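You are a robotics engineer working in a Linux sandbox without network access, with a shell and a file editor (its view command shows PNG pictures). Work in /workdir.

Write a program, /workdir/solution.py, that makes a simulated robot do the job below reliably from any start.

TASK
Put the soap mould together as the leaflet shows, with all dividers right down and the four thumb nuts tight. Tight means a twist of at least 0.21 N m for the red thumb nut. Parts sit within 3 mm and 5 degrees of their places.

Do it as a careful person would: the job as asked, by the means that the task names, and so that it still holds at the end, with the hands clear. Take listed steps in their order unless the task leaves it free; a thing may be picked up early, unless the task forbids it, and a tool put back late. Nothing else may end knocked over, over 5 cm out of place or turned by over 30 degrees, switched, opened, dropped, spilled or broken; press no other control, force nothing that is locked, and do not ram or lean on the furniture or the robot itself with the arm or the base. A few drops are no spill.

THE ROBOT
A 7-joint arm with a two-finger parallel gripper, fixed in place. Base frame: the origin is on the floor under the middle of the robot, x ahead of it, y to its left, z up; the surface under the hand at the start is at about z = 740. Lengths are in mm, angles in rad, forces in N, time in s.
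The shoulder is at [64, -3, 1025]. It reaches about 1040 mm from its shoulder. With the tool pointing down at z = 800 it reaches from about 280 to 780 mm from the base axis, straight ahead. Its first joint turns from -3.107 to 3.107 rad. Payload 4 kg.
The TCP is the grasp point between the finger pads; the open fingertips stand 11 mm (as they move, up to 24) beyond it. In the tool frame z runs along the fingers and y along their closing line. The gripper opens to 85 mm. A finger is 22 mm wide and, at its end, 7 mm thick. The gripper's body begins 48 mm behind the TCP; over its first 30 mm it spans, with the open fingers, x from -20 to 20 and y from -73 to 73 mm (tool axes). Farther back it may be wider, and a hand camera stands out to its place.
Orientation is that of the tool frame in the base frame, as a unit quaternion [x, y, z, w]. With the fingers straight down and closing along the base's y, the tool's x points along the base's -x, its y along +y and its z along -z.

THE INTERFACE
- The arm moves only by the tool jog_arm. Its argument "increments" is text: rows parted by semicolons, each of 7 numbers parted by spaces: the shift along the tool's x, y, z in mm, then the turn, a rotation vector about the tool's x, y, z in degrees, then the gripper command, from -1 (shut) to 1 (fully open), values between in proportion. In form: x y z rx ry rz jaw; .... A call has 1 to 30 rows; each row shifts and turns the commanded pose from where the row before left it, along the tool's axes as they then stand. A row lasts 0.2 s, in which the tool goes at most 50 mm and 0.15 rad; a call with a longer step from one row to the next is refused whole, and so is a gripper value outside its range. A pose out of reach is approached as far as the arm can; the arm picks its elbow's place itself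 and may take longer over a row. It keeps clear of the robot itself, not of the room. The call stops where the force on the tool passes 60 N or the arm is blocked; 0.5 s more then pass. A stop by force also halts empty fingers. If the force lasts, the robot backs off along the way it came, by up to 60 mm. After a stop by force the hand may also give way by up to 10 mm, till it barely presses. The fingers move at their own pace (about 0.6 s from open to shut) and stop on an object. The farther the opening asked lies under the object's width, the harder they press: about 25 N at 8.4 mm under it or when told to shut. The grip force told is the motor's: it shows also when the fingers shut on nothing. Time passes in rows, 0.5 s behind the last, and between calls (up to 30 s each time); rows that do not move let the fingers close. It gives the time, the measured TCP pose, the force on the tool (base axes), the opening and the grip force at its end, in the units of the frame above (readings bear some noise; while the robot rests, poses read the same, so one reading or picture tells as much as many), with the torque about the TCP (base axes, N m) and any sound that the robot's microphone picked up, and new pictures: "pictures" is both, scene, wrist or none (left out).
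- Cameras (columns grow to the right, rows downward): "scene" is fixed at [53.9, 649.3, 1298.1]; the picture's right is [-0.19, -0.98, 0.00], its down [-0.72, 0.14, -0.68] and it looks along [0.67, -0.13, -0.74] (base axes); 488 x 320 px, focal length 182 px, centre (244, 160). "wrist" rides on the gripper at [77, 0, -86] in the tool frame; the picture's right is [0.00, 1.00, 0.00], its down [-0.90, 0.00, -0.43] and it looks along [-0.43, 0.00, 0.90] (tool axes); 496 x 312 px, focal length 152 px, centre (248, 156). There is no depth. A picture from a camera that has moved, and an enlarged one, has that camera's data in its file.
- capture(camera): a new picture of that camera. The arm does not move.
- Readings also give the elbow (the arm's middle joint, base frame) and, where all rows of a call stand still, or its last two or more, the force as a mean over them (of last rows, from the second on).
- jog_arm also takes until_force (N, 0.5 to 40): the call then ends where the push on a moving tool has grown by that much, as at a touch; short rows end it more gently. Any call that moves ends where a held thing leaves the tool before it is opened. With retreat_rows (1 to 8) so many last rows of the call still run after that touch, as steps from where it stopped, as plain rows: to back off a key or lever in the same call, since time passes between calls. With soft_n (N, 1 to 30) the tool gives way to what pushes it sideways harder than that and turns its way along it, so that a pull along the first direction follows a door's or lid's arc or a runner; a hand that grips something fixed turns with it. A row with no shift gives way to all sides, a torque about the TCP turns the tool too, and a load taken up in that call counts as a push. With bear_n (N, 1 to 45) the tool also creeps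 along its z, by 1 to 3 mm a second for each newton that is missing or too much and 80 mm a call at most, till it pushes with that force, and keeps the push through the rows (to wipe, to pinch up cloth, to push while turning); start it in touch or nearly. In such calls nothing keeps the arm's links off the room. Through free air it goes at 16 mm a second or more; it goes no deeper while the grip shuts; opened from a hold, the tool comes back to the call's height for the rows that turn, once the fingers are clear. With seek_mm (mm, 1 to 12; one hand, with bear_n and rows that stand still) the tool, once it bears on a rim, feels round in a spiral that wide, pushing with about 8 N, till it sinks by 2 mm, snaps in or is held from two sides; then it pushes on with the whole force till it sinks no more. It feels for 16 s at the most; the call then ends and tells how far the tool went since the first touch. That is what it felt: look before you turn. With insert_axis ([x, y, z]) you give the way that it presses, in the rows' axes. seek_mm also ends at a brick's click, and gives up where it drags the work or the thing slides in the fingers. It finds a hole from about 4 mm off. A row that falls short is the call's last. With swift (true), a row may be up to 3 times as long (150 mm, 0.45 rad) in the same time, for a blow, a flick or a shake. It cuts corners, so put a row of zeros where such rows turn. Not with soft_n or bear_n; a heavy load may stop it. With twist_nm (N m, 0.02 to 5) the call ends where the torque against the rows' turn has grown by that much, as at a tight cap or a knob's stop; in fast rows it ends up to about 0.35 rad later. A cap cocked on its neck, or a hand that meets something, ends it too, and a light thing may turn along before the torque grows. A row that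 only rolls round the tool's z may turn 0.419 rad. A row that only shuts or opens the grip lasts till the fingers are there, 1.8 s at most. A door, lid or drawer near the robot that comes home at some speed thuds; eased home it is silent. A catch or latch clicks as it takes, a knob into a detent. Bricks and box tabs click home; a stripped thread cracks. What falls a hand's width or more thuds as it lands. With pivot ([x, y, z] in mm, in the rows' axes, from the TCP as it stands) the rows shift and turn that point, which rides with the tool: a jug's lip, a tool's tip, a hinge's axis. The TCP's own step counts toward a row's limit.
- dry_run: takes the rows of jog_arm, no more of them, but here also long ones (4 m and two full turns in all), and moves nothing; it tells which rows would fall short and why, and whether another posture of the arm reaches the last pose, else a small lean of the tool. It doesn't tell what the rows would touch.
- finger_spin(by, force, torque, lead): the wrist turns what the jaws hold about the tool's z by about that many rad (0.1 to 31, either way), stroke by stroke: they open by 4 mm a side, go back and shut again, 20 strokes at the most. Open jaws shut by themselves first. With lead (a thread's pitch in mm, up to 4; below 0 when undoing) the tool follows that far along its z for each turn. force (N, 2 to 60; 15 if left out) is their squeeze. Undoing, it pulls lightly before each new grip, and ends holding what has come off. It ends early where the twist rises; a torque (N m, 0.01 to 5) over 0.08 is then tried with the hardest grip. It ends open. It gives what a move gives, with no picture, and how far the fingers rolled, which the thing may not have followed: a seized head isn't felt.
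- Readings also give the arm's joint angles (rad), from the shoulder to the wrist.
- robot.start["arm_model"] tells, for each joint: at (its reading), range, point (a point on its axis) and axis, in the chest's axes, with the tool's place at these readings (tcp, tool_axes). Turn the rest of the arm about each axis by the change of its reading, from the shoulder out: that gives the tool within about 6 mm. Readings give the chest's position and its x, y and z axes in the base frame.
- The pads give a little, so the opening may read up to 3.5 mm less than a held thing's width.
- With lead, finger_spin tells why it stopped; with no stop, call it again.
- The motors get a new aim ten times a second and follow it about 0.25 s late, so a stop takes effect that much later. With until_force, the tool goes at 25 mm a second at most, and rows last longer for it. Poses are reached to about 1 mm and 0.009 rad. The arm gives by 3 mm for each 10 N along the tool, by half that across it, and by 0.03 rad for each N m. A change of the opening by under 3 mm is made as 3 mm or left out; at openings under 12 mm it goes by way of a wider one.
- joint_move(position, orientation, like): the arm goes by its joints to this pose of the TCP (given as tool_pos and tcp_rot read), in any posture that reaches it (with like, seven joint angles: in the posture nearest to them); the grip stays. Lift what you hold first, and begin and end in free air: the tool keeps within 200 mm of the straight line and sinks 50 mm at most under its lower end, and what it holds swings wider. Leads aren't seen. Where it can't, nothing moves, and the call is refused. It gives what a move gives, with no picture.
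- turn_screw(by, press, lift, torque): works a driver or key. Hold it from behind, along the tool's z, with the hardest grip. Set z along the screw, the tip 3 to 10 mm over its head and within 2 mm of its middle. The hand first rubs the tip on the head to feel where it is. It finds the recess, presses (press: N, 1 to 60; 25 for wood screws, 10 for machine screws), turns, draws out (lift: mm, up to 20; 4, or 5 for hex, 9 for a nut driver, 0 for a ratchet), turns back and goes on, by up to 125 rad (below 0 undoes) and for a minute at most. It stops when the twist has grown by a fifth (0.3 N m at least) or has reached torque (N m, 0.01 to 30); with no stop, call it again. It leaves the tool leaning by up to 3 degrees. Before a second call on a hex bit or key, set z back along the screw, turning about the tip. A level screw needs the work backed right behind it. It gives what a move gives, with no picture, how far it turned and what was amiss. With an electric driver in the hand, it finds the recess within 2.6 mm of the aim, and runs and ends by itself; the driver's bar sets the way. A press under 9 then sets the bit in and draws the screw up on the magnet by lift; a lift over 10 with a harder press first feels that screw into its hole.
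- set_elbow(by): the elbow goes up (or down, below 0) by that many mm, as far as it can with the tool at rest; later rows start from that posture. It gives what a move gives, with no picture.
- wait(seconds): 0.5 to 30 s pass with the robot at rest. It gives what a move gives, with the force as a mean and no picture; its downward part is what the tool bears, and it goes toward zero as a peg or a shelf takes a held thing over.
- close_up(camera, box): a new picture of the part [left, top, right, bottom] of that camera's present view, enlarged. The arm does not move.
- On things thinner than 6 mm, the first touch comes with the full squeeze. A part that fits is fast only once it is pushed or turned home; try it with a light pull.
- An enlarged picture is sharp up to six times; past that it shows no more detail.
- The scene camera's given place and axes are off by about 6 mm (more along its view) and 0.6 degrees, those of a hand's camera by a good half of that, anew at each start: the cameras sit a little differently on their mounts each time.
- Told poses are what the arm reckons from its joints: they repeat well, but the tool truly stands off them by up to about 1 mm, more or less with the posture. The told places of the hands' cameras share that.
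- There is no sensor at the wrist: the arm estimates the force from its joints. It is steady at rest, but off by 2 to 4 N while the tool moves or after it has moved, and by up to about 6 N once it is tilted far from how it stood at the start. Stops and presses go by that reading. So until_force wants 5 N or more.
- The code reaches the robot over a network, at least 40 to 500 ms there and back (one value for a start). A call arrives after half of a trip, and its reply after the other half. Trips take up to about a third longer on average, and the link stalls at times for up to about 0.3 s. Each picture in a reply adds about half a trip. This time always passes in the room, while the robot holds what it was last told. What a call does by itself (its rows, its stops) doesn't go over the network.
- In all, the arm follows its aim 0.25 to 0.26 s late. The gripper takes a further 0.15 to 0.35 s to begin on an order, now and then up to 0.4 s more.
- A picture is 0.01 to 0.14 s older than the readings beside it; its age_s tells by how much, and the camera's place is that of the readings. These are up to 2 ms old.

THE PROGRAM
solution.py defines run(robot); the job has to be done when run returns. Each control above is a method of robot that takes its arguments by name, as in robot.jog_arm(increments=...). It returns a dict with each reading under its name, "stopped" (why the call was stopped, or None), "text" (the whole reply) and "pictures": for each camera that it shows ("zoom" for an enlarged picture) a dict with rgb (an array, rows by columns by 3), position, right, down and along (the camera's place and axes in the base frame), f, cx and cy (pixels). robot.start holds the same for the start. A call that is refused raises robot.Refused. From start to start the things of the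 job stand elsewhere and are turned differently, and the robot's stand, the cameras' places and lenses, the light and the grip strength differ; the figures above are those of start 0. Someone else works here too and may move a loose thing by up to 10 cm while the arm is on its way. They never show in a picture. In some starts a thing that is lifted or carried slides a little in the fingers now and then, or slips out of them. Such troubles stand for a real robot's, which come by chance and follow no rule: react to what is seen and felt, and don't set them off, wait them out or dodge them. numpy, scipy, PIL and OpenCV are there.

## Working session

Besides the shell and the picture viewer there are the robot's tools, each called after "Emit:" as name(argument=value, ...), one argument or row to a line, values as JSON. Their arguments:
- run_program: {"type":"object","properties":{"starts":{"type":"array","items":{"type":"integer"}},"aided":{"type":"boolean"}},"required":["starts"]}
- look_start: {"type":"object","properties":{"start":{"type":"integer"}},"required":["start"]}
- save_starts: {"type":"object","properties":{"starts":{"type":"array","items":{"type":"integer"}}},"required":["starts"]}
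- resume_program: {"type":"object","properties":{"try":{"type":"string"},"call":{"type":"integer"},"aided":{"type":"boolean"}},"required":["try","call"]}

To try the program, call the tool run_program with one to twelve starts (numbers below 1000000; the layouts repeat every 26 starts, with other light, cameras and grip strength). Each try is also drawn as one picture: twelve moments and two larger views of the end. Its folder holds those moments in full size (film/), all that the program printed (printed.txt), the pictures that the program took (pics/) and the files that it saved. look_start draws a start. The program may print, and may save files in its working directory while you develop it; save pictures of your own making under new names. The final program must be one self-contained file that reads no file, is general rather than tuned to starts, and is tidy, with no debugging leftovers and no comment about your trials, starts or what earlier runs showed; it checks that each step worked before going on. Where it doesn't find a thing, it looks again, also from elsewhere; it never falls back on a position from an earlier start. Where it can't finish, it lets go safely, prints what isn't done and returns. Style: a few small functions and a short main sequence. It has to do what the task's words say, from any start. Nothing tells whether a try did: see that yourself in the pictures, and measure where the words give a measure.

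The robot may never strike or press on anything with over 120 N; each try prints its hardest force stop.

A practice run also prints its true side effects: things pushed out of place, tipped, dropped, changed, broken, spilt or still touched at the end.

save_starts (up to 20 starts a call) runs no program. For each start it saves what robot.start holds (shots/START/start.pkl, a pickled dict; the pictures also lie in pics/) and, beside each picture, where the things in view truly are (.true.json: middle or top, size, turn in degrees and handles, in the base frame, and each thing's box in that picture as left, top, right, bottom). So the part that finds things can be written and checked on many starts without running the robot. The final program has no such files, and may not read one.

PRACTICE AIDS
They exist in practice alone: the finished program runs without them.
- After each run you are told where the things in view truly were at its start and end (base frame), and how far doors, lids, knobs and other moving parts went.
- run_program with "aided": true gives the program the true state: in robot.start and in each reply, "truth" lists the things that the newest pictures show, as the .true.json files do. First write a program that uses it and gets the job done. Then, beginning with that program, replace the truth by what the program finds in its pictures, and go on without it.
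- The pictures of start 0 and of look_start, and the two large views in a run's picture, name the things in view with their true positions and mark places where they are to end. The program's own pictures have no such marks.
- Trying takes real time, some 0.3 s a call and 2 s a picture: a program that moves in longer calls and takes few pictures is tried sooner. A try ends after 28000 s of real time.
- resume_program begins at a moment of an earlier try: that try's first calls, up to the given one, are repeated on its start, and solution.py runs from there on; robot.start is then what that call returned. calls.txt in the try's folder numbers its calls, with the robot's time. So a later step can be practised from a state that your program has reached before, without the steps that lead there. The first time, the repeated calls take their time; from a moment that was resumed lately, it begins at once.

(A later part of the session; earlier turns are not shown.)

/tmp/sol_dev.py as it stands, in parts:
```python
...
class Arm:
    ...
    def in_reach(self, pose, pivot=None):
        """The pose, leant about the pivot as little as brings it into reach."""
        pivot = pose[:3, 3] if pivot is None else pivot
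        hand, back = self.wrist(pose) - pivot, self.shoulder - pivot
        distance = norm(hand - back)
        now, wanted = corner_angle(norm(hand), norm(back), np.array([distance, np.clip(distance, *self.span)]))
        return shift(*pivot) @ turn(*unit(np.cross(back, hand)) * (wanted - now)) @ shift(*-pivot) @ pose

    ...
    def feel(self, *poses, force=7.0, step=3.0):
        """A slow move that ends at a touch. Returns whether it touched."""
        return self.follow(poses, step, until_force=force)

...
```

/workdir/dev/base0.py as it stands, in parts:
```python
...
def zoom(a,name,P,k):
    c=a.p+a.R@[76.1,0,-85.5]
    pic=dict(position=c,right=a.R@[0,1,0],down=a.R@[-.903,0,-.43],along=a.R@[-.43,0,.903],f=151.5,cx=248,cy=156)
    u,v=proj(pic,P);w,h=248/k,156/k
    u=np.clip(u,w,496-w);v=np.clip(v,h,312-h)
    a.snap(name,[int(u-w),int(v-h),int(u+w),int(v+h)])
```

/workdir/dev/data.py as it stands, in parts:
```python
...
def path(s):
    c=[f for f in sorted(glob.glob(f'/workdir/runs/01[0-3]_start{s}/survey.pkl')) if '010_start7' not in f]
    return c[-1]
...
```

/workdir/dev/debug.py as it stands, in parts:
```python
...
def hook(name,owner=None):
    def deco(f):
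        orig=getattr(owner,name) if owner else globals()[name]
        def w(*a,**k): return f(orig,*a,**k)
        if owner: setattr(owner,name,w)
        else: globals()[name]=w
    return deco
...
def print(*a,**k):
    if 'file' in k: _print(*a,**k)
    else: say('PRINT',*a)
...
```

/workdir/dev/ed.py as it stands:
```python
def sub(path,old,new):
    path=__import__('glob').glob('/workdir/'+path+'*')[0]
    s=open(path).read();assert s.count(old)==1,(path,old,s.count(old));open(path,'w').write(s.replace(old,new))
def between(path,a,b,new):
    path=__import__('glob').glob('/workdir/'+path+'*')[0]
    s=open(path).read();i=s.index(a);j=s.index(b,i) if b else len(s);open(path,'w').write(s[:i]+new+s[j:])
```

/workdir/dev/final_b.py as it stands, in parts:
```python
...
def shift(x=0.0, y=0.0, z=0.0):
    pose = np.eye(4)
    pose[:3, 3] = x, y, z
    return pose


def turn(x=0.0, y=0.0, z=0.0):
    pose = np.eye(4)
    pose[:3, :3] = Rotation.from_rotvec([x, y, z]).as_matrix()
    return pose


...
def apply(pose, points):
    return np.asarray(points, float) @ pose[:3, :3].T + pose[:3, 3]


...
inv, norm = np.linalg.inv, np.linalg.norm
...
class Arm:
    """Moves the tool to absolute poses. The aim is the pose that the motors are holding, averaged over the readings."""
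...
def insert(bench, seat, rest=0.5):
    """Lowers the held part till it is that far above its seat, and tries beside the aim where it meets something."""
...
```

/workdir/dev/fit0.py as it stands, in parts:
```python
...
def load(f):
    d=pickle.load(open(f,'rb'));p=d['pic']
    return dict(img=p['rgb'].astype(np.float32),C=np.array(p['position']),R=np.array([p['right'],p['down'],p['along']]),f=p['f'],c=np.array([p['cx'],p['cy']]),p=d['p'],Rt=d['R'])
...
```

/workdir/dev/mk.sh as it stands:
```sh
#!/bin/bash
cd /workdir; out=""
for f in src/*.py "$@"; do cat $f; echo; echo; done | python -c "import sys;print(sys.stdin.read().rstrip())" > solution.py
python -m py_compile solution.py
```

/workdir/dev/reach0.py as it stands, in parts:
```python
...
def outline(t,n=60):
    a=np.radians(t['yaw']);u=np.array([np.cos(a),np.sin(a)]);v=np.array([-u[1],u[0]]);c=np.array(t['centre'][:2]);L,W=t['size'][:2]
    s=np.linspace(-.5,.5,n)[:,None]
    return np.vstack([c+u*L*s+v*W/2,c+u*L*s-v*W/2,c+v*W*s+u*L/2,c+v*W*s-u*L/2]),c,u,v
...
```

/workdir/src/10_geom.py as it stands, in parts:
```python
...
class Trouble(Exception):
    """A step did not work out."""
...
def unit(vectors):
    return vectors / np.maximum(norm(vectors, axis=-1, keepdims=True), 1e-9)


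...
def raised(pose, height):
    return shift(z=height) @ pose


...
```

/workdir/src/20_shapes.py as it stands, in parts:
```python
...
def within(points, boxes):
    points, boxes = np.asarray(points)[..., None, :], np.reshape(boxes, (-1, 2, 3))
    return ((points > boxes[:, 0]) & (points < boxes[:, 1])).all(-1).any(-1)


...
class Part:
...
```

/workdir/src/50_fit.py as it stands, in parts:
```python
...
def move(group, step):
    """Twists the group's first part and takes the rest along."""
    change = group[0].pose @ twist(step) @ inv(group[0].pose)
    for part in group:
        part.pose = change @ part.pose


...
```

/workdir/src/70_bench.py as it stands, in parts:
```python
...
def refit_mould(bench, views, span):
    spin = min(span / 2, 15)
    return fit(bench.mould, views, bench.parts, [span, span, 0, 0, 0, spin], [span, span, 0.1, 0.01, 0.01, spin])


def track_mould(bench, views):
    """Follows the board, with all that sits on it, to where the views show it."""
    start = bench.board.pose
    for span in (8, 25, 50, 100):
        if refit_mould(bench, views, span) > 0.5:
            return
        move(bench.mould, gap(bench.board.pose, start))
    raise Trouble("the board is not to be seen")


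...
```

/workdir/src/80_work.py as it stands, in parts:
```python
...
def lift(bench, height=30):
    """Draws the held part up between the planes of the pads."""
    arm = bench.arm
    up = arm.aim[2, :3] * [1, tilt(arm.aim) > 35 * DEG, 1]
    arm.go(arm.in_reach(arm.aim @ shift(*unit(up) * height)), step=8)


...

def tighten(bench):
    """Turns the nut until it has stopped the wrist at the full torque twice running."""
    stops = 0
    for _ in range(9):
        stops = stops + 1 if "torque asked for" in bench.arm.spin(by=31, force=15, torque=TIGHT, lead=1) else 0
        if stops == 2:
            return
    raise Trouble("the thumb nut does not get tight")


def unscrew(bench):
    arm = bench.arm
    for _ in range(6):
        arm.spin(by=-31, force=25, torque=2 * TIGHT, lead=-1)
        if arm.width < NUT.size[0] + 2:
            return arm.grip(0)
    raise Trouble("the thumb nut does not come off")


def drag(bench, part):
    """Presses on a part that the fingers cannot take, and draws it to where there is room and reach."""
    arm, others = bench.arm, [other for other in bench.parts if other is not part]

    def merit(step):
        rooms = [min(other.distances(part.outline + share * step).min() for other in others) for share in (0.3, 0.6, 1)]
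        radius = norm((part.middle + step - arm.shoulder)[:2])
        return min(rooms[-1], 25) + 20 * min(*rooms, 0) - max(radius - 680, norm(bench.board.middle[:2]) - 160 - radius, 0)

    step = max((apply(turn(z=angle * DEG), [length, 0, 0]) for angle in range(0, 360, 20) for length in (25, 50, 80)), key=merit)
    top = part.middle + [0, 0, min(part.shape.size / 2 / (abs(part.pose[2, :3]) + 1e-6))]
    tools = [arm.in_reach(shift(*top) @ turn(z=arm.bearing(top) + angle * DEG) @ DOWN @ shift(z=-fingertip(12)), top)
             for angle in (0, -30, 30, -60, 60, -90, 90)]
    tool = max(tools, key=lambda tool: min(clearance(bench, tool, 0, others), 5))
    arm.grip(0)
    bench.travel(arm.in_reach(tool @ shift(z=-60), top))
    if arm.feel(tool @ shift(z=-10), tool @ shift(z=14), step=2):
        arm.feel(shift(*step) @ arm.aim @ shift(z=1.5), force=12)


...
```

```bash
cd /workdir && ls shots | head -40 | tr '\n' ' '; cat > /tmp/reach.py <<'E'
import sys,pickle,json,glob,numpy as np
sys.path.insert(0,'/workdir/dev')
import final_b as S
class R: pass
for s in range(26):
    try: st=pickle.load(open(f'/workdir/shots/{s}/start.pkl','rb'))
    except Exception as e: print(s,e);continue
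    r=R();r.start=st;a=S.Arm(r)
    T=[t for f in glob.glob(f'/workdir/shots/{s}/pics/*.true.json') for t in (lambda j:j if isinstance(j,list) else j.get('things',j))(json.load(open(f)))]
    b=[t for t in T if 'board' in t['name']][0]
    if s==0: print(b,a.span,a.hand_length,a.shoulder)
    P=S.shift(*b['centre'][:2],760)@S.turn(z=np.radians(b.get('yaw',b.get('turn',0))))
    d=[np.linalg.norm(S.apply(P,[*p,96+a.hand_length])-a.shoulder)-sum(a.links) for p in S.POSTS]
    print(s,a.shoulder.round(),np.sort(d).round()[::-1], round(sum(a.links)-a.span[0]))
E
python /tmp/reach.py
cat > solution.py <<'E'
def run(robot):
    def show(r):
        print(r['text'].split('chest')[0][:500])
        print([t for t in r.get('truth',[]) if 'long' in t['name'] or 'board' in t['name']])
    print(robot.start['text'].split('chest')[0][:500])
    show(robot.close_up(camera='scene',box=[260,130,420,235]))
    robot.close_up(camera='wrist',box=[80,0,416,212])
E
```

```text
0 1 10 11 12 13 14 15 16 17 18 19 2 20 21 22 23 24 25 3 4 5 6 7 8 9 {'name': 'soap mould board', 'centre': [452.0, 327.0, 788.0], 'size': [280.0, 200.0, 96.0], 'yaw': -44.0, 'tilt': 0, 'foot_top_z': [740.0, 836.0], 'box': [192, 104, 301, 214]} (np.float64(251.19024909025762), np.float64(732.1313937355712)) 309.50008077543373 [  60.2    0.  1024.6]
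0 [  60.    0. 1025.] [-112. -132. -252. -278.] 484
1 [  60.   -0. 1025.] [ -96. -101. -240. -247.] 484
2 [  60.    0. 1025.] [ -41.  -48. -187. -195.] 484
3 [  60.   -0. 1025.] [ -62.  -98. -199. -246.] 484
4 [  60.    0. 1025.] [-104. -158. -234. -304.] 484
5 [  60.    0. 1025.] [   5.  -54. -127. -202.] 484
6 [  60.    0. 1025.] [-135. -184. -265. -330.] 484
7 [  60.   -0. 1025.] [ -17.  -45. -158. -194.] 484
8 [  60.   -0. 1025.] [ -84. -118. -222. -265.] 484
9 [  60.    0. 1025.] [  -4.  -22. -148. -171.] 484
10 [  60.    0. 1025.] [ -25.  -42. -169. -190.] 484
11 [  60.    0. 1025.] [ -71. -115. -206. -262.] 484
12 [  60.   -0. 1025.] [ -41.  -78. -179. -226.] 484
13 [  60.    0. 1025.] [ -22.  -23. -169. -170.] 484
14 [  60.    0. 1025.] [-136. -171. -271. -317.] 484
15 [  60.   -0. 1025.] [ -63. -122. -193. -269.] 484
16 [  60.   -0. 1025.] [ -52.  -70. -195. -217.] 484
17 [  60.    0. 1025.] [ -73.  -75. -218. -221.] 484
18 [  60.    0. 1025.] [ -63.  -66. -208. -212.] 484
19 [  60.    0. 1025.] [ -61. -119. -192. -266.] 484
20 [  60.   -0. 1025.] [ -89. -156. -215. -302.] 484
21 [  60.   -0. 1025.] [   8.  -12. -136. -161.] 484
22 [  60.   -0. 1025.] [-123. -141. -264. -287.] 484
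23 [  60.   -0. 1025.] [-105. -146. -240. -293.] 484
24 [  60.    0. 1025.] [ -53. -116. -182. -263.] 484
25 [  60.    0. 1025.] [-111. -173. -238. -318.] 484
```

Emit:
resume_program(
  try="046_start227",
  call=145,
  aided=true,
)

```text
start 227: the program ran to its end; ended at 183 s after 2 calls; force stops 0; side effects: none; picture: runs/049_start227/film.png
truly, at the start (base frame, mm): soap mould board middle [551.0, 241.0, 788.0], turned 134.0 degrees; long mould wall middle [457.0, 659.0, 765.0], turned 89.0 degrees; short mould wall middle [350.0, 397.0, 765.0], turned -33.0 degrees; long mould wall middle [364.0, 536.0, 765.0], turned -32.0 degrees; short mould wall middle [334.0, 347.0, 765.0], turned -45.0 degrees; white divider middle [810.0, 100.0, 772.0], turned -44.0 degrees; blue divider middle [758.0, 45.0, 772.0], turned -44.0 degrees; clamp bar middle [212.0, 328.0, 746.0], turned -66.0 degrees; white divider middle [836.0, 128.0, 772.0], turned -44.0 degrees; blue divider middle [784.0, 73.0, 772.0], turned -44.0 degrees; clamp bar middle [670.0, -78.0, 746.0], turned 117.0 degrees; red thumb nut middle [300.0, 225.0, 748.0], turned 177.0 degrees; red thumb nut middle [364.0, 166.0, 748.0], turned 48.0 degrees; red thumb nut middle [478.0, 100.0, 748.0], turned 157.0 degrees; red thumb nut middle [555.0, 11.0, 748.0], turned -37.0 degrees; soap mould leaflet middle [785.0, 421.0, 873.0], turned -36.0 degrees
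truly, at the end (base frame, mm): soap mould board middle [551.0, 240.0, 788.0], turned 134.0 degrees; long mould wall middle [457.0, 659.0, 765.0], turned 89.0 degrees; short mould wall middle [350.0, 397.0, 765.0], turned -33.0 degrees; long mould wall middle [501.0, 188.0, 850.0], turned 133.0 degrees; short mould wall middle [334.0, 347.0, 765.0], turned -45.0 degrees; white divider middle [810.0, 100.0, 772.0], turned -44.0 degrees; blue divider middle [758.0, 45.0, 772.0], turned -44.0 degrees; clamp bar middle [212.0, 328.0, 746.0], turned -66.0 degrees; white divider middle [836.0, 128.0, 772.0], turned -44.0 degrees; blue divider middle [784.0, 73.0, 772.0], turned -44.0 degrees; clamp bar middle [670.0, -78.0, 746.0], turned 117.0 degrees; red thumb nut middle [300.0, 225.0, 748.0], turned 177.0 degrees; red thumb nut middle [364.0, 166.0, 748.0], turned 48.0 degrees; red thumb nut middle [478.0, 100.0, 748.0], turned 157.0 degrees; red thumb nut middle [555.0, 11.0, 748.0], turned -37.0 degrees; divider holder middle [797.0, 86.0, 751.0], turned -44.0 degrees
time_s: 182.5
tool_pos: [508.9, 187.6, 910.9]
tcp_rot: [0.398, 0.915, -0.024, -0.06]
force: [0.2, 0.1, 0.0]
mean force: [0.13, 0.24, 0.04]
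ft_torque: [0.13, 0.22, 0.12]
grip_width: 27.6
gripper_force: 0.0
joint angles: [0.138, 0.663, -0.387, 1.426, 0.185, 1.213, 1.784]
elbow: [316.1, 30.0, 1358.0]
joints allow a turn about the tool's z of: [5.76, -1.92]

3.05 times; it has an f, cx and cy of its own
[{'name': 'soap mould board', 'centre': [551.0, 240.0, 788.0], 'size': [280.0, 200.0, 96.0], 'yaw': 134.0, 'tilt': 0, 'foot_top_z': [740.0, 836.0]}, {'name': 'long mould wall', 'centre': [457.0, 659.0, 765.0], 'size': [260.0, 18.0, 50.0], 'yaw': 89.0, 'tilt': 0, 'foot_top_z': [740.0, 790.0]}, {'name': 'long mould wall', 'centre': [501.0, 188.0, 850.0], 'size': [260.0, 18.0, 50.0], 'yaw': 133.0, 'tilt': 8, 'foot_top_z': [812.0, 888.0]}]
```

Emit:
resume_program(
  try="046_start227",
  call=154,
  aided=true,
)

```text
start 227: the program ran to its end; ended at 190 s after 2 calls; force stops 0; side effects: sm side2 is still touched; picture: runs/050_start227/film.png
truly, at the start (base frame, mm): soap mould board middle [551.0, 241.0, 788.0], turned 134.0 degrees; long mould wall middle [457.0, 659.0, 765.0], turned 89.0 degrees; short mould wall middle [350.0, 397.0, 765.0], turned -33.0 degrees; long mould wall middle [364.0, 536.0, 765.0], turned -32.0 degrees; short mould wall middle [334.0, 347.0, 765.0], turned -45.0 degrees; white divider middle [810.0, 100.0, 772.0], turned -44.0 degrees; blue divider middle [758.0, 45.0, 772.0], turned -44.0 degrees; clamp bar middle [212.0, 328.0, 746.0], turned -66.0 degrees; white divider middle [836.0, 128.0, 772.0], turned -44.0 degrees; blue divider middle [784.0, 73.0, 772.0], turned -44.0 degrees; clamp bar middle [670.0, -78.0, 746.0], turned 117.0 degrees; red thumb nut middle [300.0, 225.0, 748.0], turned 177.0 degrees; red thumb nut middle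 [364.0, 166.0, 748.0], turned 48.0 degrees; red thumb nut middle [478.0, 100.0, 748.0], turned 157.0 degrees; red thumb nut middle [555.0, 11.0, 748.0], turned -37.0 degrees; soap mould leaflet middle [785.0, 421.0, 873.0], turned -36.0 degrees
truly, at the end (base frame, mm): soap mould board middle [553.0, 239.0, 803.0], turned 132.0 degrees; long mould wall middle [457.0, 659.0, 765.0], turned 89.0 degrees; short mould wall middle [350.0, 397.0, 765.0], turned -33.0 degrees; long mould wall middle [503.0, 191.0, 880.0], turned 133.0 degrees; short mould wall middle [334.0, 347.0, 765.0], turned -45.0 degrees; white divider middle [810.0, 100.0, 772.0], turned -44.0 degrees; blue divider middle [758.0, 45.0, 772.0], turned -44.0 degrees; clamp bar middle [212.0, 328.0, 746.0], turned -66.0 degrees; white divider middle [836.0, 128.0, 772.0], turned -44.0 degrees; blue divider middle [784.0, 73.0, 772.0], turned -44.0 degrees; clamp bar middle [670.0, -78.0, 746.0], turned 117.0 degrees; red thumb nut middle [300.0, 225.0, 748.0], turned 177.0 degrees; red thumb nut middle [364.0, 166.0, 748.0], turned 48.0 degrees; red thumb nut middle [478.0, 100.0, 748.0], turned 157.0 degrees; red thumb nut middle [555.0, 11.0, 748.0], turned -37.0 degrees; divider holder middle [797.0, 86.0, 751.0], turned -44.0 degrees
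time_s: 190.3
tool_pos: [506.0, 190.1, 899.5]
tcp_rot: [0.397, 0.915, -0.025, -0.063]
force: [-1.6, 0.5, -8.1]
mean force: [-1.42, 0.69, -8.49]
ft_torque: [0.08, 0.13, -0.12]
grip_width: 18.0
gripper_force: 27.7
joint angles: [0.138, 0.677, -0.391, 1.445, 0.19, 1.185, 1.777]
elbow: [320.1, 30.0, 1354.0]
joints allow a turn about the tool's z of: [5.76, -1.92]

3.05 times; it has an f, cx and cy of its own
[{'name': 'soap mould board', 'centre': [553.0, 239.0, 803.0], 'size': [280.0, 200.0, 96.0], 'yaw': 132.0, 'tilt': 10, 'foot_top_z': [738.0, 868.0]}, {'name': 'long mould wall', 'centre': [457.0, 659.0, 765.0], 'size': [260.0, 18.0, 50.0], 'yaw': 89.0, 'tilt': 0, 'foot_top_z': [740.0, 790.0]}, {'name': 'long mould wall', 'centre': [503.0, 191.0, 880.0], 'size': [260.0, 18.0, 50.0], 'yaw': 133.0, 'tilt': 8, 'foot_top_z': [841.0, 919.0]}]
```

Emit:
resume_program(
  try="046_start227",
  call=155,
  aided=true,
)

```text
start 227: the program ran to its end; ended at 192 s after 2 calls; force stops 0; side effects: sm side2 is still touched; picture: runs/051_start227/film.png
truly, at the start (base frame, mm): soap mould board middle [551.0, 241.0, 788.0], turned 134.0 degrees; long mould wall middle [457.0, 659.0, 765.0], turned 89.0 degrees; short mould wall middle [350.0, 397.0, 765.0], turned -33.0 degrees; long mould wall middle [364.0, 536.0, 765.0], turned -32.0 degrees; short mould wall middle [334.0, 347.0, 765.0], turned -45.0 degrees; white divider middle [810.0, 100.0, 772.0], turned -44.0 degrees; blue divider middle [758.0, 45.0, 772.0], turned -44.0 degrees; clamp bar middle [212.0, 328.0, 746.0], turned -66.0 degrees; white divider middle [836.0, 128.0, 772.0], turned -44.0 degrees; blue divider middle [784.0, 73.0, 772.0], turned -44.0 degrees; clamp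 bar middle [670.0, -78.0, 746.0], turned 117.0 degrees; red thumb nut middle [300.0, 225.0, 748.0], turned 177.0 degrees; red thumb nut middle [364.0, 166.0, 748.0], turned 48.0 degrees; red thumb nut middle [478.0, 100.0, 748.0], turned 157.0 degrees; red thumb nut middle [555.0, 11.0, 748.0], turned -37.0 degrees; soap mould leaflet middle [785.0, 421.0, 873.0], turned -36.0 degrees
truly, at the end (base frame, mm): soap mould board middle [580.0, 233.0, 815.0], turned 120.0 degrees; long mould wall middle [457.0, 659.0, 765.0], turned 89.0 degrees; short mould wall middle [350.0, 397.0, 765.0], turned -33.0 degrees; long mould wall middle [496.0, 186.0, 895.0], turned 134.0 degrees; short mould wall middle [334.0, 347.0, 765.0], turned -45.0 degrees; white divider middle [810.0, 100.0, 772.0], turned -44.0 degrees; blue divider middle [758.0, 45.0, 772.0], turned -44.0 degrees; clamp bar middle [212.0, 328.0, 746.0], turned -66.0 degrees; white divider middle [836.0, 128.0, 772.0], turned -44.0 degrees; blue divider middle [784.0, 73.0, 772.0], turned -44.0 degrees; clamp bar middle [670.0, -78.0, 746.0], turned 117.0 degrees; red thumb nut middle [300.0, 225.0, 748.0], turned 177.0 degrees; red thumb nut middle [364.0, 166.0, 748.0], turned 48.0 degrees; red thumb nut middle [478.0, 100.0, 748.0], turned 157.0 degrees; red thumb nut middle [555.0, 11.0, 748.0], turned -37.0 degrees; divider holder middle [797.0, 86.0, 751.0], turned -44.0 degrees
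time_s: 191.8
tool_pos: [496.6, 186.2, 914.9]
tcp_rot: [0.391, 0.92, -0.007, -0.009]
force: [1.9, 0.8, -11.2]
mean force: [1.81, 1.1, -11.46]
ft_torque: [-0.25, 1.22, -0.08]
grip_width: 18.9
gripper_force: 27.7
joint angles: [0.152, 0.569, -0.389, 1.576, 0.232, 1.068, 1.737]
elbow: [283.1, 28.0, 1381.0]
joints allow a turn about the tool's z of: [5.934, -2.094]

3.05 times; it has an f, cx and cy of its own
[{'name': 'soap mould board', 'centre': [580.0, 233.0, 815.0], 'size': [280.0, 200.0, 96.0], 'yaw': 120.0, 'tilt': 10, 'foot_top_z': [738.0, 892.0]}, {'name': 'long mould wall', 'centre': [457.0, 659.0, 765.0], 'size': [260.0, 18.0, 50.0], 'yaw': 89.0, 'tilt': 0, 'foot_top_z': [740.0, 790.0]}, {'name': 'long mould wall', 'centre': [496.0, 186.0, 895.0], 'size': [260.0, 18.0, 50.0], 'yaw': 134.0, 'tilt': 4, 'foot_top_z': [865.0, 924.0]}]
```

```bash
cd /workdir && python - <<'E'
from PIL import Image
import glob
W=Image.new('RGB',(496*3,624))
for k,r in enumerate(('049','050','051')):
    fs=sorted(glob.glob(f'runs/{r}_start227/pics/*zoom.png'))[-2:]
    for j,f in enumerate(fs): W.paste(Image.open(f).convert('RGB').resize((496,312)),(k*496,j*312))
W.save('v1.png')
E
grep -n "grip 0\|feel" runs/047_start227/log.txt | head -30 | cut -c1-200
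```

```text
31:[89 c64]   feel {'force': 8, 'step': 6} False left [ 0.51  0.11 -0.06] [-0.08  0.14 -0.07] F [0.4, 2.0, 1.0] w 27.6
33:[91 c67]   feel {'force': 8} False left [ 0.53  0.2  -0.23] [-0.08  0.14 -0.05] F [-1.0, 0.1, 1.9] w 27.6
34:[94 c68]   feel {'force': 8, 'step': 4} False left [ 0.03 -0.6   0.27] [-0.08  0.14 -0.05] F [0.6, 2.1, 0.2] w 27.6
35:[95 c69]   grip 0 18.0 27.5 F [0.6, 2.2, 0.5] J [0.948, 0.998, -0.234, 1.14, 0.23, 1.031, 1.379] pred [-0.    1.02  1.52]
39:[113 c81]   feel {'force': 6, 'step': 4} False left [-0.15 -0.37 -0.39] [-0.02  0.12  0.02] F [-0.4, 1.2, -0.3] w 18.0
42:[117 c88]   feel {'force': 6, 'step': 1.3} False left [-0.26 -0.03  0.09] [-0.02  0.12  0.06] F [0.1, 1.3, -0.3] w 18.0
43:[119 c89]   feel {'force': 6, 'step': 1.3} False left [-0.16  0.17 -0.21] [-0.02  0.12  0.06] F [0.7, 1.9, -1.6] w 18.0
44:[127 c91]   feel {'force': 6, 'step': 1.3} False left [-0.36 -0.23  0.09] [-0.02  0.12  0.06] F [1.4, 1.1, -0.3] w 18.0
45:[130 c92]   feel {'force': 6, 'step': 1.3} False left [-0.26 -0.13  0.29] [-0.02  0.12  0.06] F [0.7, 0.9, -0.7] w 18.0
46:[134 c93]   feel {'force': 6, 'step': 1.3} False left [-0.06 -0.43  0.39] [-0.02  0.12  0.06] F [-0.2, 0.3, 0.2] w 18.0
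56:[160 c109]   feel {'force': 8, 'step': 6} False left [ 0.43  0.3  -0.29] [-0.11 -0.01 -0.19] F [0.1, 2.4, 0.6] w 28.5
58:[162 c112]   feel {'force': 8} False left [0.6  0.03 0.19] [-0.1  -0.01 -0.21] F [0.6, 1.1, 2.0] w 28.5
59:[164 c113]   feel {'force': 8, 'step': 4} False left [ 0.05 -0.11 -0.17] [-0.1  -0.01 -0.21] F [0.8, 3.2, 1.3] w 28.5
60:[166 c114]   grip 0 18.0 27.9 F [1.0, 3.3, 1.1] J [0.972, 1.271, -0.023, 0.501, -0.099, 1.196, 0.599] pred [0.12 1.19 0.6 ]
64:[183 c126]   feel {'force': 6, 'step': 4} False left [-0.25 -0.61 -0.18] [ 0.07 -0.14 -0.04] F [0.8, 1.1, -0.5] w 18.0
67:[187 c133]   feel {'force': 6, 'step': 1.3} False left [-0.51 -0.47  0.01] [ 0.07 -0.14 -0.04] F [0.2, 0.6, -0.8] w 18.0
68:[189 c134]   feel {'force': 6, 'step': 1.3} False left [-0.51 -0.27  0.51] [ 0.07 -0.14 -0.04] F [0.2, 1.3, -1.1] w 18.0
69:[197 c136]   feel {'force': 6, 'step': 1.3} False left [-0.51  0.03  0.21] [ 0.07 -0.14 -0.04] F [0.9, 0.8, -0.2] w 18.0
70:[200 c137]   feel {'force': 6, 'step': 1.3} False left [-0.41 -0.17 -0.09] [ 0.07 -0.14 -0.04] F [0.3, -0.7, -0.4] w 18.0
71:[204 c138]   feel {'force': 6, 'step': 1.3} False left [ 0.19 -0.27 -0.19] [ 0.07 -0.14 -0.04] F [0.7, 0.4, -1.0] w 18.0
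82:[231 c155]   feel {'force': 8, 'step': 6} False left [ 0.    0.04 -0.13] [-0.26 -0.02 -0.14] F [-1.7, 0.0, 2.3] w 22.3
84:[232 c157]   feel {'force': 8} False left [-0.1   0.03 -0.11] [-0.26 -0.02 -0.23] F [-0.4, 0.8, 0.9] w 22.3
85:[235 c158]   feel {'force': 8, 'step': 4} False left [-0.4   0.13 -0.31] [-0.26 -0.02 -0.23] F [-0.6, -0.2, 1.9] w 22.3
86:[236 c159]   grip 0 12.1 28.3 F [-0.1, 0.7, 2.0] J [0.803, 0.686, -0.138, 1.854, 0.152, 0.614, 1.326] pred [0.   0.61 1.46]
89:[250 c170]   feel {'force': 6, 'step': 4} False left [ 0.04  0.24 -0.31] [-0.22 -0.06  0.24] F [-0.5, -0.1, -0.7] w 12.1
92:[255 c179]   feel {'force': 6, 'step': 1.3} False left [ 0.48 -0.79  0.04] [-0.07 -0.12 -0.08] F [1.2, 0.8, -0.1] w 12.1
93:[257 c180]   feel {'force': 6, 'step': 1.3} False left [-0.22  0.21  0.24] [-0.17 -0.16 -0.18] F [-0.4, 0.8, -0.2] w 12.1
94:[261 c181]   feel {'force': 6, 'step': 1.3} False left [-0.12  0.41 -0.26] [-0.17 -0.16 -0.18] F [0.6, -0.6, 0.2] w 12.1
95:[263 c182]   feel {'force': 6, 'step': 1.3} False left [-0.02  0.31  0.04] [-0.17 -0.16 -0.18] F [-1.1, 1.5, -0.4] w 12.1
96:[267 c183]   feel {'force': 6, 'step': 1.3} False left [0.18 0.11 0.24] [-0.17 -0.16 -0.18] F [0.1, 0.9, 0.6] w 12.1
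```

View /workdir/v1.png

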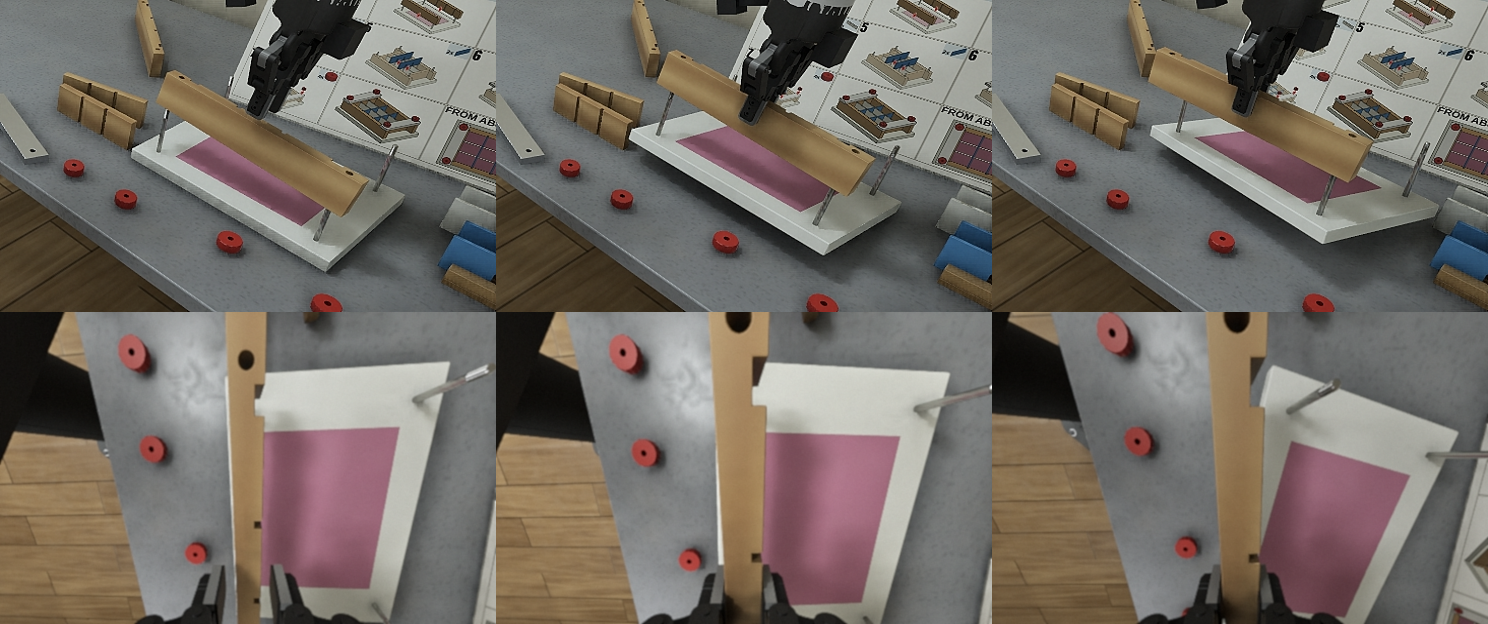

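```bash
cd /workdir && cat > /tmp/e.py <<'E'
import sys;sys.path.insert(0,'/workdir/dev')
from ed import *
sub('src/80','''def drag(bench, part):''','''def unhook(bench):
    """If the held part hangs on a post, levels it and draws it off. Askew it would jam and take the board along."""
    part = bench.held
    posts = apply(inv(part.pose) @ bench.board.pose, [(*post, z) for post in POSTS for z in range(POST_HEIGHT)])
    caught = posts[within(posts, part.shape.boxes)]
    if not len(caught) or abs(part.pose[2, 2]) < 0.8:
        return
    pivot = shift(*caught.mean(0))
    rolled = part.pose @ pivot @ turn(x=-np.arctan(part.pose[2, 1] / part.pose[2, 2])) @ inv(pivot)
    level = Part(part.shape, rolled @ pivot @ turn(y=np.arctan(rolled[2, 0] / rolled[2, 2])) @ inv(pivot))
    sinking = (part.outline - level.outline)[:, 2].max()
    free = bench.board.pose[2, 3] + POST_HEIGHT - level.outline[:, 2].min()
    poses = rolled, raised(level.pose, sinking), raised(level.pose, max(sinking, free))
    if bench.arm.feel(*[bench.arm.in_reach(pose @ inv(bench.hold)) for pose in poses], step=2):
        raise Trouble(f"the {part.shape.name} sticks on a post")


def draw_nearer(bench):
    """If a post is at the end of the upright hand's reach, draws the board a little nearer by the held wall."""
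    arm, board = bench.arm, bench.board
    wrists = apply(board.pose, [(*post, POST_HEIGHT + 20 + arm.hand_length) for post in POSTS]) - arm.shoulder
    farthest = max(wrists, key=norm)
    spare = arm.span[1] - norm(farthest)
    if spare < 7:
        step = shift(*unit(-farthest[:2]) * min(15 - spare, 40))
        arm.go(arm.in_reach(step @ arm.aim), step=3)
        move(bench.mould, gap(board.pose, step @ board.pose))


def drag(bench, part):''')
sub('src/80','''        unscrew(bench)
    lift(bench)
''','''        unscrew(bench)
    elif shape in (LONG_WALL, BAR):
        unhook(bench)
    lift(bench)
''')
sub('src/80','''        tighten(bench)
    let_go''','''        tighten(bench)
    elif shape is LONG_WALL:
        draw_nearer(bench)
    let_go''')
sub('src/70','''    for span in (8, 25, 50, 100):
        if refit_mould(bench, views, span) > 0.5:''','''    for span, angle in ((8, 0), (25, 0), (50, 0), (100, 0), (100, 30), (100, -30), (100, 60), (100, -60)):
        move(bench.mould, [0, 0, 0, 0, 0, angle * DEG])
        if refit_mould(bench, views, span) > 0.5:''')
E
python /tmp/e.py
cat > dev/opt.py <<'E'
RESUME='/workdir/runs/047_start227/state57.pkl';LAST=2
@hook('load_state')
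def _(o,robot,name):
    b,i=o(robot,name);b.unsure=True;b.arm.jaw=85;return b,i
E
dev/mk.sh dev/debug.py dev/opt.py
```

```text
(no output)
```

Emit:
resume_program(
  try="046_start227",
  call=79,
  aided=true,
)

```text
start 227: the program ran to its end; ended at 383 s after 216 calls; force stops 0; side effects: none; picture: runs/052_start227/film.png
truly, at the start (base frame, mm): soap mould board middle [551.0, 241.0, 788.0], turned 134.0 degrees; long mould wall middle [457.0, 659.0, 765.0], turned 89.0 degrees; short mould wall middle [350.0, 397.0, 765.0], turned -33.0 degrees; long mould wall middle [364.0, 536.0, 765.0], turned -32.0 degrees; short mould wall middle [334.0, 347.0, 765.0], turned -45.0 degrees; white divider middle [810.0, 100.0, 772.0], turned -44.0 degrees; blue divider middle [758.0, 45.0, 772.0], turned -44.0 degrees; clamp bar middle [212.0, 328.0, 746.0], turned -66.0 degrees; white divider middle [836.0, 128.0, 772.0], turned -44.0 degrees; blue divider middle [784.0, 73.0, 772.0], turned -44.0 degrees; clamp bar middle [670.0, -78.0, 746.0], turned 117.0 degrees; red thumb nut middle [300.0, 225.0, 748.0], turned 177.0 degrees; red thumb nut middle [364.0, 166.0, 748.0], turned 48.0 degrees; red thumb nut middle [478.0, 100.0, 748.0], turned 157.0 degrees; red thumb nut middle [555.0, 11.0, 748.0], turned -37.0 degrees; soap mould leaflet middle [785.0, 421.0, 873.0], turned -36.0 degrees
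truly, at the end (base frame, mm): soap mould board middle [551.0, 240.0, 788.0], turned 134.0 degrees; long mould wall middle [605.0, 293.0, 785.0], turned -46.0 degrees; short mould wall middle [350.0, 397.0, 765.0], turned -33.0 degrees; long mould wall middle [496.0, 187.0, 785.0], turned 134.0 degrees; short mould wall middle [334.0, 347.0, 765.0], turned -45.0 degrees; white divider middle [810.0, 100.0, 772.0], turned -44.0 degrees; blue divider middle [758.0, 45.0, 772.0], turned -44.0 degrees; clamp bar middle [212.0, 328.0, 746.0], turned -66.0 degrees; white divider middle [836.0, 128.0, 772.0], turned -44.0 degrees; blue divider middle [784.0, 73.0, 772.0], turned -44.0 degrees; clamp bar middle [670.0, -78.0, 746.0], turned 117.0 degrees; red thumb nut middle [300.0, 225.0, 748.0], turned 177.0 degrees; red thumb nut middle [364.0, 166.0, 748.0], turned 48.0 degrees; red thumb nut middle [478.0, 100.0, 748.0], turned 157.0 degrees; red thumb nut middle [555.0, 11.0, 748.0], turned -37.0 degrees
[179] lost 33 long wall found [(array([501., 188., 850.]), array([ 0.09, -0.09, -0.99]), array([-0.3,  0.1,  0.1]))]
[198] trouble 0 the long wall sticks on a post
[268] hold long wall changed [ 0.4 -0.3  1.6] err [0.3 0.5 0.3]
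seated [0, 1] sim 382.7 real 205
```

Emit:
resume_program(
  try="046_start227",
  call=172,
  aided=true,
)

```text
start 227: the program ran to its end; ended at 1580 s after 840 calls; force stops 0; side effects: none; picture: runs/053_start227/film.png
truly, at the start (base frame, mm): soap mould board middle [551.0, 241.0, 788.0], turned 134.0 degrees; long mould wall middle [457.0, 659.0, 765.0], turned 89.0 degrees; short mould wall middle [350.0, 397.0, 765.0], turned -33.0 degrees; long mould wall middle [364.0, 536.0, 765.0], turned -32.0 degrees; short mould wall middle [334.0, 347.0, 765.0], turned -45.0 degrees; white divider middle [810.0, 100.0, 772.0], turned -44.0 degrees; blue divider middle [758.0, 45.0, 772.0], turned -44.0 degrees; clamp bar middle [212.0, 328.0, 746.0], turned -66.0 degrees; white divider middle [836.0, 128.0, 772.0], turned -44.0 degrees; blue divider middle [784.0, 73.0, 772.0], turned -44.0 degrees; clamp bar middle [670.0, -78.0, 746.0], turned 117.0 degrees; red thumb nut middle [300.0, 225.0, 748.0], turned 177.0 degrees; red thumb nut middle [364.0, 166.0, 748.0], turned 48.0 degrees; red thumb nut middle [478.0, 100.0, 748.0], turned 157.0 degrees; red thumb nut middle [555.0, 11.0, 748.0], turned -37.0 degrees; soap mould leaflet middle [785.0, 421.0, 873.0], turned -36.0 degrees
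truly, at the end (base frame, mm): soap mould board middle [613.0, 192.0, 788.0], turned 80.0 degrees; long mould wall middle [688.0, 179.0, 785.0], turned -99.0 degrees; short mould wall middle [350.0, 397.0, 765.0], turned -33.0 degrees; long mould wall middle [537.0, 204.0, 785.0], turned -99.0 degrees; short mould wall middle [334.0, 347.0, 765.0], turned -45.0 degrees; white divider middle [831.0, 101.0, 772.0], turned -35.0 degrees; blue divider middle [790.0, 36.0, 772.0], turned -35.0 degrees; clamp bar middle [212.0, 328.0, 746.0], turned -66.0 degrees; white divider middle [858.0, 125.0, 772.0], turned -35.0 degrees; blue divider middle [808.0, 70.0, 772.0], turned -35.0 degrees; clamp bar middle [670.0, -78.0, 746.0], turned 117.0 degrees; red thumb nut middle [300.0, 225.0, 748.0], turned 177.0 degrees; red thumb nut middle [364.0, 166.0, 748.0], turned 48.0 degrees; red thumb nut middle [478.0, 100.0, 748.0], turned 157.0 degrees; red thumb nut middle [555.0, 11.0, 748.0], turned -37.0 degrees
[290] lost 50 long wall found [(array([515., 213., 764.]), array([-0.1 , -0.99, -0.1 ]), array([-0.7,  0. ,  0. ]))]
[300] lost 54 blue divider found [(array([789.,  36., 777.]), array([-0.  ,  0.1 ,  0.99]), array([-0.9, -0. ,  4.6]))]
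[385] short [-177.4 -181.7    4.7    0.3    1.4 -130.9] [1.904, 1.021, 1.709, 2.393, 3.053, 0.552, 3.072] t's body; short by 16.0 mm and 0.0 rad)
joints allow a turn abou
[405] trouble 0 the fingers missed the long wall
[497] lost 100 long wall found [(array([649.,  55., 768.]), array([-0.05,  1.  , -0.03]), array([-0.3, -0.6, -0.7]))]
[583] short [-169.8 -183.7    6.4    0.3    0.1 -130.5] [1.906, 1.026, 1.71, 2.389, 3.049, 0.529, 3.074] the robot's body; short by 22.0 mm and 0.0 rad)
joints allow a tu
[604] trouble 0 the fingers missed the long wall
[695] lost 154 long wall found [(array([817., 206., 762.]), array([-0.1 ,  0.99, -0.01]), array([-0.1, -0.3,  0. ]))]
[695] lost 158 blue divider found []
[779] short [-162.2 -189.3    4.9    0.7   -0.  -128. ] [1.904, 1.072, 1.723, 2.381, 3.07, 0.504, 3.06] e robot's body; short by 22.0 mm and 0.0 rad)
joints allow a turn 
[799] trouble 0 the fingers missed the long wall
[879] short [-163.5 -188.9    4.5    0.6    0.2 -127.7] [1.909, 1.068, 1.716, 2.374, 3.051, 0.496, 3.081] the robot's body; short by 19.0 mm and 0.0 rad)
joints allow a t
[899] trouble 0 the fingers missed the long wall
[977] short [-180.  -179.     4.4    0.1    1.3 -130.9] [1.902, 1.004, 1.703, 2.4, 3.053, 0.572, 3.079] the robot's body; short by 15.0 mm and 0.0 rad)
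joints allow a tur
seated [0, 1] sim 1580.3 real 914
```

```bash
cd /workdir && grep -v "  fit" runs/052_start227/log.txt | sed -n 4,32p | cut -c1-210; echo ------; grep -v "  fit" runs/053_start227/log.txt | sed -n 5,60p | cut -c1-330
```

```text
[148 c41] SURVEY missing {'long wall': 1}
[179 c64] EVENT lost 33 long wall found [(array([501., 188., 850.]), array([ 0.09, -0.09, -0.99]), array([-0.3,  0.1,  0.1]))]
[179 c64]    truth [{'name': 'long mould wall', 'centre': [457.0, 659.0, 765.0], 'size': [260.0, 18.0, 50.0], 'yaw': 89.0, 'tilt': 0, 'foot_top_z': [740.0, 790.0]}, {'name': 'short mould wall', 'centre': [350.0
[179 c64] PART 0 long wall
[179 c64]   plan long wall 1 cost 0.2 w 18.0 open 28 [-0.  0.  6. -0.  0. -0.] tilt 7 0.4s
[179 c64]   plan long wall 1 cost 0.2 w 18.0 open 28 [-0.  0.  6. -0.  0. -0.] tilt 7 0.3s
[183 c67]   plan long wall 1 cost 0.2 w 18.0 open 28 [ 0.  0.  6. -0. -0.  0.] tilt 7 0.6s
[186 c68]   grip 28.0 27.6 0.0 F [-0.2, 0.5, 1.1] J [0.464, 0.539, 0.169, 1.325, -0.138, 1.407, -1.103] pred [ 0.05  1.4  -1.17]
[190 c70]   feel {'force': 8, 'step': 6} False left [-0.3   0.03  0.2 ] [ 0.04  0.16 -0.1 ] F [0.4, 1.6, 0.5] w 27.6
[192 c73]   feel {'force': 8} False left [-0.03  0.41  0.28] [ 0.04  0.16 -0.04] F [0.7, 1.4, 0.9] w 27.6
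[195 c74]   feel {'force': 8, 'step': 4} False left [-0.54  0.33 -0.05] [ 0.04  0.16 -0.04] F [0.5, 1.8, 0.4] w 27.6
[196 c75]   grip 0 18.0 28.0 F [0.1, 1.9, 0.6] J [0.457, 0.667, 0.155, 1.515, -0.164, 1.093, -1.066] pred [ 0.06  1.08 -1.15]
[198 c79]   feel {'step': 2} True left [-1.94  2.33 12.37] [ 0.24  4.08 -0.13] F [-1.1, -0.3, 0.8] w 18.0
[198 c79] EVENT trouble 0 the long wall sticks on a post
[198 c79] ['fit_next', 'unhook']
[198 c79] PRINT w: the long wall sticks on a post.
[199 c80]   grip 28.0 28.5 0.1 F [2.4, 0.8, 1.5] J [0.45, 0.602, 0.147, 1.634, -0.182, 0.948, -1.047] pred [ 0.08  0.94 -1.14]
[207 c83]   grip 85 84.9 0.0 F [0.5, 2.2, -0.4] J [0.384, 0.206, -0.038, 1.487, 0.024, 1.443, -0.028] pred [-0.02  1.44 -0.02]
[209 c85]   straighten [0.384, 0.206, -0.038, 1.487, 0.024, 1.443, -0.028] [0.368, 0.162, -0.038, 1.538, 0.005, 1.44, -0.005]
[234 c120] SURVEY missing {}
[234 c120] PART 0 long wall
[234 c120]   plan long wall 1 cost 0.1 w 18.0 open 28 [   0.    0.    6.   -0.    0. -180.] tilt 4 0.6s
[234 c120]   plan long wall 1 cost 0.1 w 18.0 open 28 [   0.    0.    6.   -0.    0. -180.] tilt 4 0.5s
[250 c124]   plan long wall 1 cost 0.1 w 18.0 open 28 [  -0.    0.    6.   -0.    0. -180.] tilt 4 0.6s
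[252 c125]   grip 28.0 27.6 0.0 F [-0.2, 0.8, 0.0] J [0.098, 0.513, -0.421, 1.412, 0.14, 1.286, 1.801] pred [0.06 1.28 1.97]
[257 c127]   feel {'force': 8, 'step': 6} False left [0.15 0.02 0.63] [-0.21 -0.1   0.01] F [1.3, 2.0, -0.2] w 27.6
[258 c130]   feel {'force': 8} False left [-0.26 -0.17  0.43] [-0.21 -0.1   0.  ] F [0.2, 0.6, 0.9] w 27.6
[261 c131]   feel {'force': 8, 'step': 4} False left [-0.01 -0.29  0.62] [-0.21 -0.1   0.  ] F [-1.0, 1.0, 1.8] w 27.6
[262 c132]   grip 0 18.0 28.2 F [-1.5, 0.6, 0.6] J [0.112, 0.644, -0.391, 1.618, 0.206, 0.951, 1.759] pred [0.08 0.94 2.  ]
------
[290 c64] EVENT lost 50 long wall found [(array([515., 213., 764.]), array([-0.1 , -0.99, -0.1 ]), array([-0.7,  0. ,  0. ]))]
[290 c64]    truth [{'name': 'long mould wall', 'centre': [457.0, 659.0, 765.0], 'size': [260.0, 18.0, 50.0], 'yaw': 89.0, 'tilt': 0, 'foot_top_z': [740.0, 790.0]}, {'name': 'short mould wall', 'centre': [350.0, 397.0, 765.0], 'size': [142.0, 12.0, 50.0], 'yaw': -33.0, 'tilt': 0, 'foot_top_z': [740.0, 790.0]}, {'name': 'long mou
[300 c70] EVENT lost 54 blue divider found [(array([789.,  36., 777.]), array([-0.  ,  0.1 ,  0.99]), array([-0.9, -0. ,  4.6]))]
[300 c70]    truth [{'name': 'white divider', 'centre': [831.0, 101.0, 772.0], 'size': [186.0, 4.0, 48.0], 'yaw': -35.0, 'tilt': 7, 'foot_top_z': [748.0, 796.0]}, {'name': 'blue divider', 'centre': [790.0, 36.0, 772.0], 'size': [142.0, 4.0, 48.0], 'yaw': -35.0, 'tilt': 4, 'foot_top_z': [748.0, 796.0]}, {'name': 'white divider', 
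[300 c70] PART 0 long wall
[300 c70]   plan long wall 1 cost 200.0 1.7s
[300 c70]   plan long wall 18 cost 3.1 w 50.0 open 60 [-0. 13. 25. 90. -0.  0.] tilt 8 2.1s
[300 c70]   plan long wall 18 cost 3.1 w 50.0 open 60 [-0. 13. 25. 90. -0.  0.] tilt 8 1.7s
[315 c74]   plan long wall 18 cost 3.1 w 50.0 open 60 [ 0. 13. 25. 90.  0. -0.] tilt 8 2.1s
[319 c75]   grip 60.0 60.5 0.0 F [-1.2, 0.1, 0.3] J [0.175, 0.581, -0.487, 1.663, 0.464, 0.894, 1.346] pred [-0.12  0.83  1.63]
[329 c78]   feel {'force': 8, 'step': 6} False left [-0.45  0.12  0.83] [-0.    0.2   0.01] F [-0.5, 0.9, 1.1] w 60.5
[331 c81]   feel {'force': 8} False left [-0.8  -0.01  0.38] [-0.    0.2  -0.07] F [0.6, 0.8, 1.2] w 60.5
[334 c82]   feel {'force': 8, 'step': 4} False left [-0.03 -0.34  0.63] [-0.    0.2  -0.07] F [-0.8, 1.2, 1.7] w 60.5
[335 c83]   grip 0 49.9 28.0 F [-1.0, 0.9, 1.6] J [0.644, 0.737, 0.234, 1.789, -0.152, 0.518, -1.286] pred [-0.17  0.52 -1.57]
[343 c91]   HOLD 61 long wall changed [ 0. -0.  0.  0. -0.  0.] true-est [-0.89 -0.31  0.38] (90, [821.0, 1081.0])
[347 c92]   feel {'force': 6, 'step': 3} False left [0.23 0.17 0.13] [-0.18 -0.21  0.  ] F [0.0, 2.7, 0.4] w 49.9
[349 c93]   feel {'force': 6, 'step': 3} False left [0.03 0.17 0.43] [-0.18 -0.21  0.  ] F [-1.0, 2.4, -0.1] w 49.9
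[352 c94]   feel {'force': 6, 'step': 1} False left [-0.07  0.17 -1.47] [-0.18 -0.21  0.  ] F [-0.5, 2.6, 4.9] w 49.9
[353 c95]   feel {'force': 6, 'step': 1} True left [ -0.17   0.17 -14.37] [-0.18 -0.21  0.  ] F [-0.6, 2.7, 3.1] w 49.9
[354 c96]   grip 59.9 60.5 0.1 F [-0.5, 2.5, 2.0] J [-0.243, 1.309, -0.094, 1.162, -1.34, 1.637, -0.675] pred [ 1.41  1.69 -0.66]
[356 c97] PART 0 long wall
[356 c97]   plan long wall 1 cost 4.9 w 18.0 open 28 [   0.    0.    6.    0.    0. -180.] tilt 90 0.6s
[356 c97]   plan long wall 1 cost 4.9 w 18.0 open 28 [   0.    0.    6.    0.    0. -180.] tilt 90 0.4s
[372 c102]   plan long wall 1 cost 5.1 w 18.0 open 28 [   0.    0.    6.    0.    0. -180.] tilt 90 0.6s
[374 c103]   grip 28.0 27.6 0.1 F [-1.5, 1.2, 0.5] J [0.997, 1.218, 0.079, 2.393, 2.149, 1.777, -0.428] pred [-2.16  1.84 -0.38]
[385 c106] EVENT short [-177.4 -181.7    4.7    0.3    1.4 -130.9] [1.904, 1.021, 1.709, 2.393, 3.053, 0.552, 3.072] t's body; short by 16.0 mm and 0.0 rad)
joints allow a turn about the tool's z of: [0.0, 0.0]
chest position: [0.1, -0.1, 1024.8]
chest axes: [[1.0, 0.0, 0.0], [0.0, 1.0, 0.0001], [0.0, -0.0001, 1.0]]
[387 c108]   feel {'force': 8, 'step': 6} False left [  53.71  -22.33 -243.23] [   1.09    2.66 -125.52] F [-2.6, 0.7, 1.2] w 27.6
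[403 c112]   feel {'force': 8} False left [  9.77 -45.34 -76.51] [  9.34  11.26 -64.55] F [-2.9, 0.0, 1.0] w 27.6
[404 c113]   feel {'force': 8, 'step': 4} False left [ 41.37 -42.64 -73.61] [  9.33  10.05 -64.14] F [-2.4, 1.5, 0.8] w 27.6
[405 c114]   grip 0 0.0 22.3 F [-2.4, 1.5, 0.8] J [1.74, 2.194, 1.646, 2.213, 3.047, 0.415, 3.077] pred [-2.35  1.92 -1.24]
[405 c114] EVENT trouble 0 the fingers missed the long wall
[405 c114] ['fit_next', 'grasp']
[405 c114] PRINT w: the fingers missed the long wall.
[406 c115]   grip 10.0 9.9 0.2 F [-2.6, 1.5, 1.0] J [1.74, 2.194, 1.646, 2.213, 3.047, 0.415, 3.077] pred [-2.35  1.92 -1.24]
[411 c118]   grip 85 85.2 0.0 F [-1.1, -0.1, 1.5] J [1.878, 2.197, 1.574, 2.302, 3.047, 0.387, 3.072] pred [-2.22  1.99 -1.36]
[421 c120]   straighten [1.878, 2.197, 1.574, 2.302, 3.047, 0.387, 3.072] [0.492, 0.162, 0.033, 1.536, -0.003, 1.443, 2.21]
[454 c156] SURVEY missing {'long wall': 1}
[497 c179] EVENT lost 100 long wall found [(array([649.,  55., 768.]), array([-0.05,  1.  , -0.03]), array([-0.3, -0.6, -0.7]))]
[497 c179]    truth [{'name': 'long mould wall', 'centre': [457.0, 659.0, 765.0], 'size': [260.0, 18.0, 50.0], 'yaw': 89.0, 'tilt': 0, 'foot_top_z': [740.0, 790.0]}, {'name': 'short mould wall', 'centre': [350.0, 397.0, 765.0], 'size': [142.0, 12.0, 50.0], 'yaw': -33.0, 'tilt': 0, 'foot_top_z': [740.0, 790.0]}, {'name': 'long mo
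[497 c179] PART 0 long wall
[497 c179]   plan long wall 1 cost 200.0 1.2s
[497 c179]   plan long wall 18 cost 3.8 w 50.0 open 60 [-15. -13.  25. -90.   0.   0.] tilt 4 4.6s
[497 c179]   plan long wall 18 cost 3.8 w 50.0 open 60 [-15. -13.  25. -90.   0.   0.] tilt 4 3.0s
[512 c182]   plan long wall 18 cost 3.8 w 50.0 open 60 [-15. -13.  25. -90.  -0.  -0.] tilt 4 3.4s
[517 c183]   grip 60.0 60.1 0.1 F [1.3, 0.6, 1.0] J [-0.077, 0.791, -0.229, 1.164, 0.112, 1.176, 1.74] pred [0.06 1.17 1.85]
[522 c185]   feel {'force': 8, 'step': 6} False left [-0.13 -0.07  0.39] [0.2  0.07 0.07] F [0.0, 2.1, 1.1] w 60.1
[523 c188]   feel {'force': 8} False left [-0.39  0.28  0.33] [0.2  0.07 0.1 ] F [0.1, 1.1, 1.3] w 60.1
[526 c189]   feel {'force': 8, 'step': 4} False left [-0.84  0.22  0.09] [0.2  0.07 0.1 ] F [0.2, 0.4, 1.4] w 60.1
[528 c190]   grip 0 49.9 27.2 F [1.1, 0.4, 1.5] J [-0.075, 0.942, -0.216, 1.278, 0.147, 0.915, 1.726] pred [0.08 0.91 1.88]
[540 c199]   HOLD 107 long wall changed [ 0. -0.  0.  0. -0.  0.] true-est [-0.17 -0.13 -0.31] (90, [820.0, 1080.0])
[546 c200]   feel {'force': 6, 'step': 3} False left [-0.23  0.37 -0.21] [ 0.08  0.08 -0.1 ] F [0.0, 2.5, 0.1] w 49.9
[548 c201]   feel {'force': 6, 'step': 3} False left [ 0.37 -0.03  0.29] [ 0.08  0.08 -0.1 ] F [-1.1, 3.6, -0.3] w 49.9
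[551 c202]   feel {'force': 6, 'step': 1} False left [-0.13  0.17 -2.31] [ 0.08  0.08 -0.1 ] F [-0.5, 2.8, 3.9] w 49.9
```

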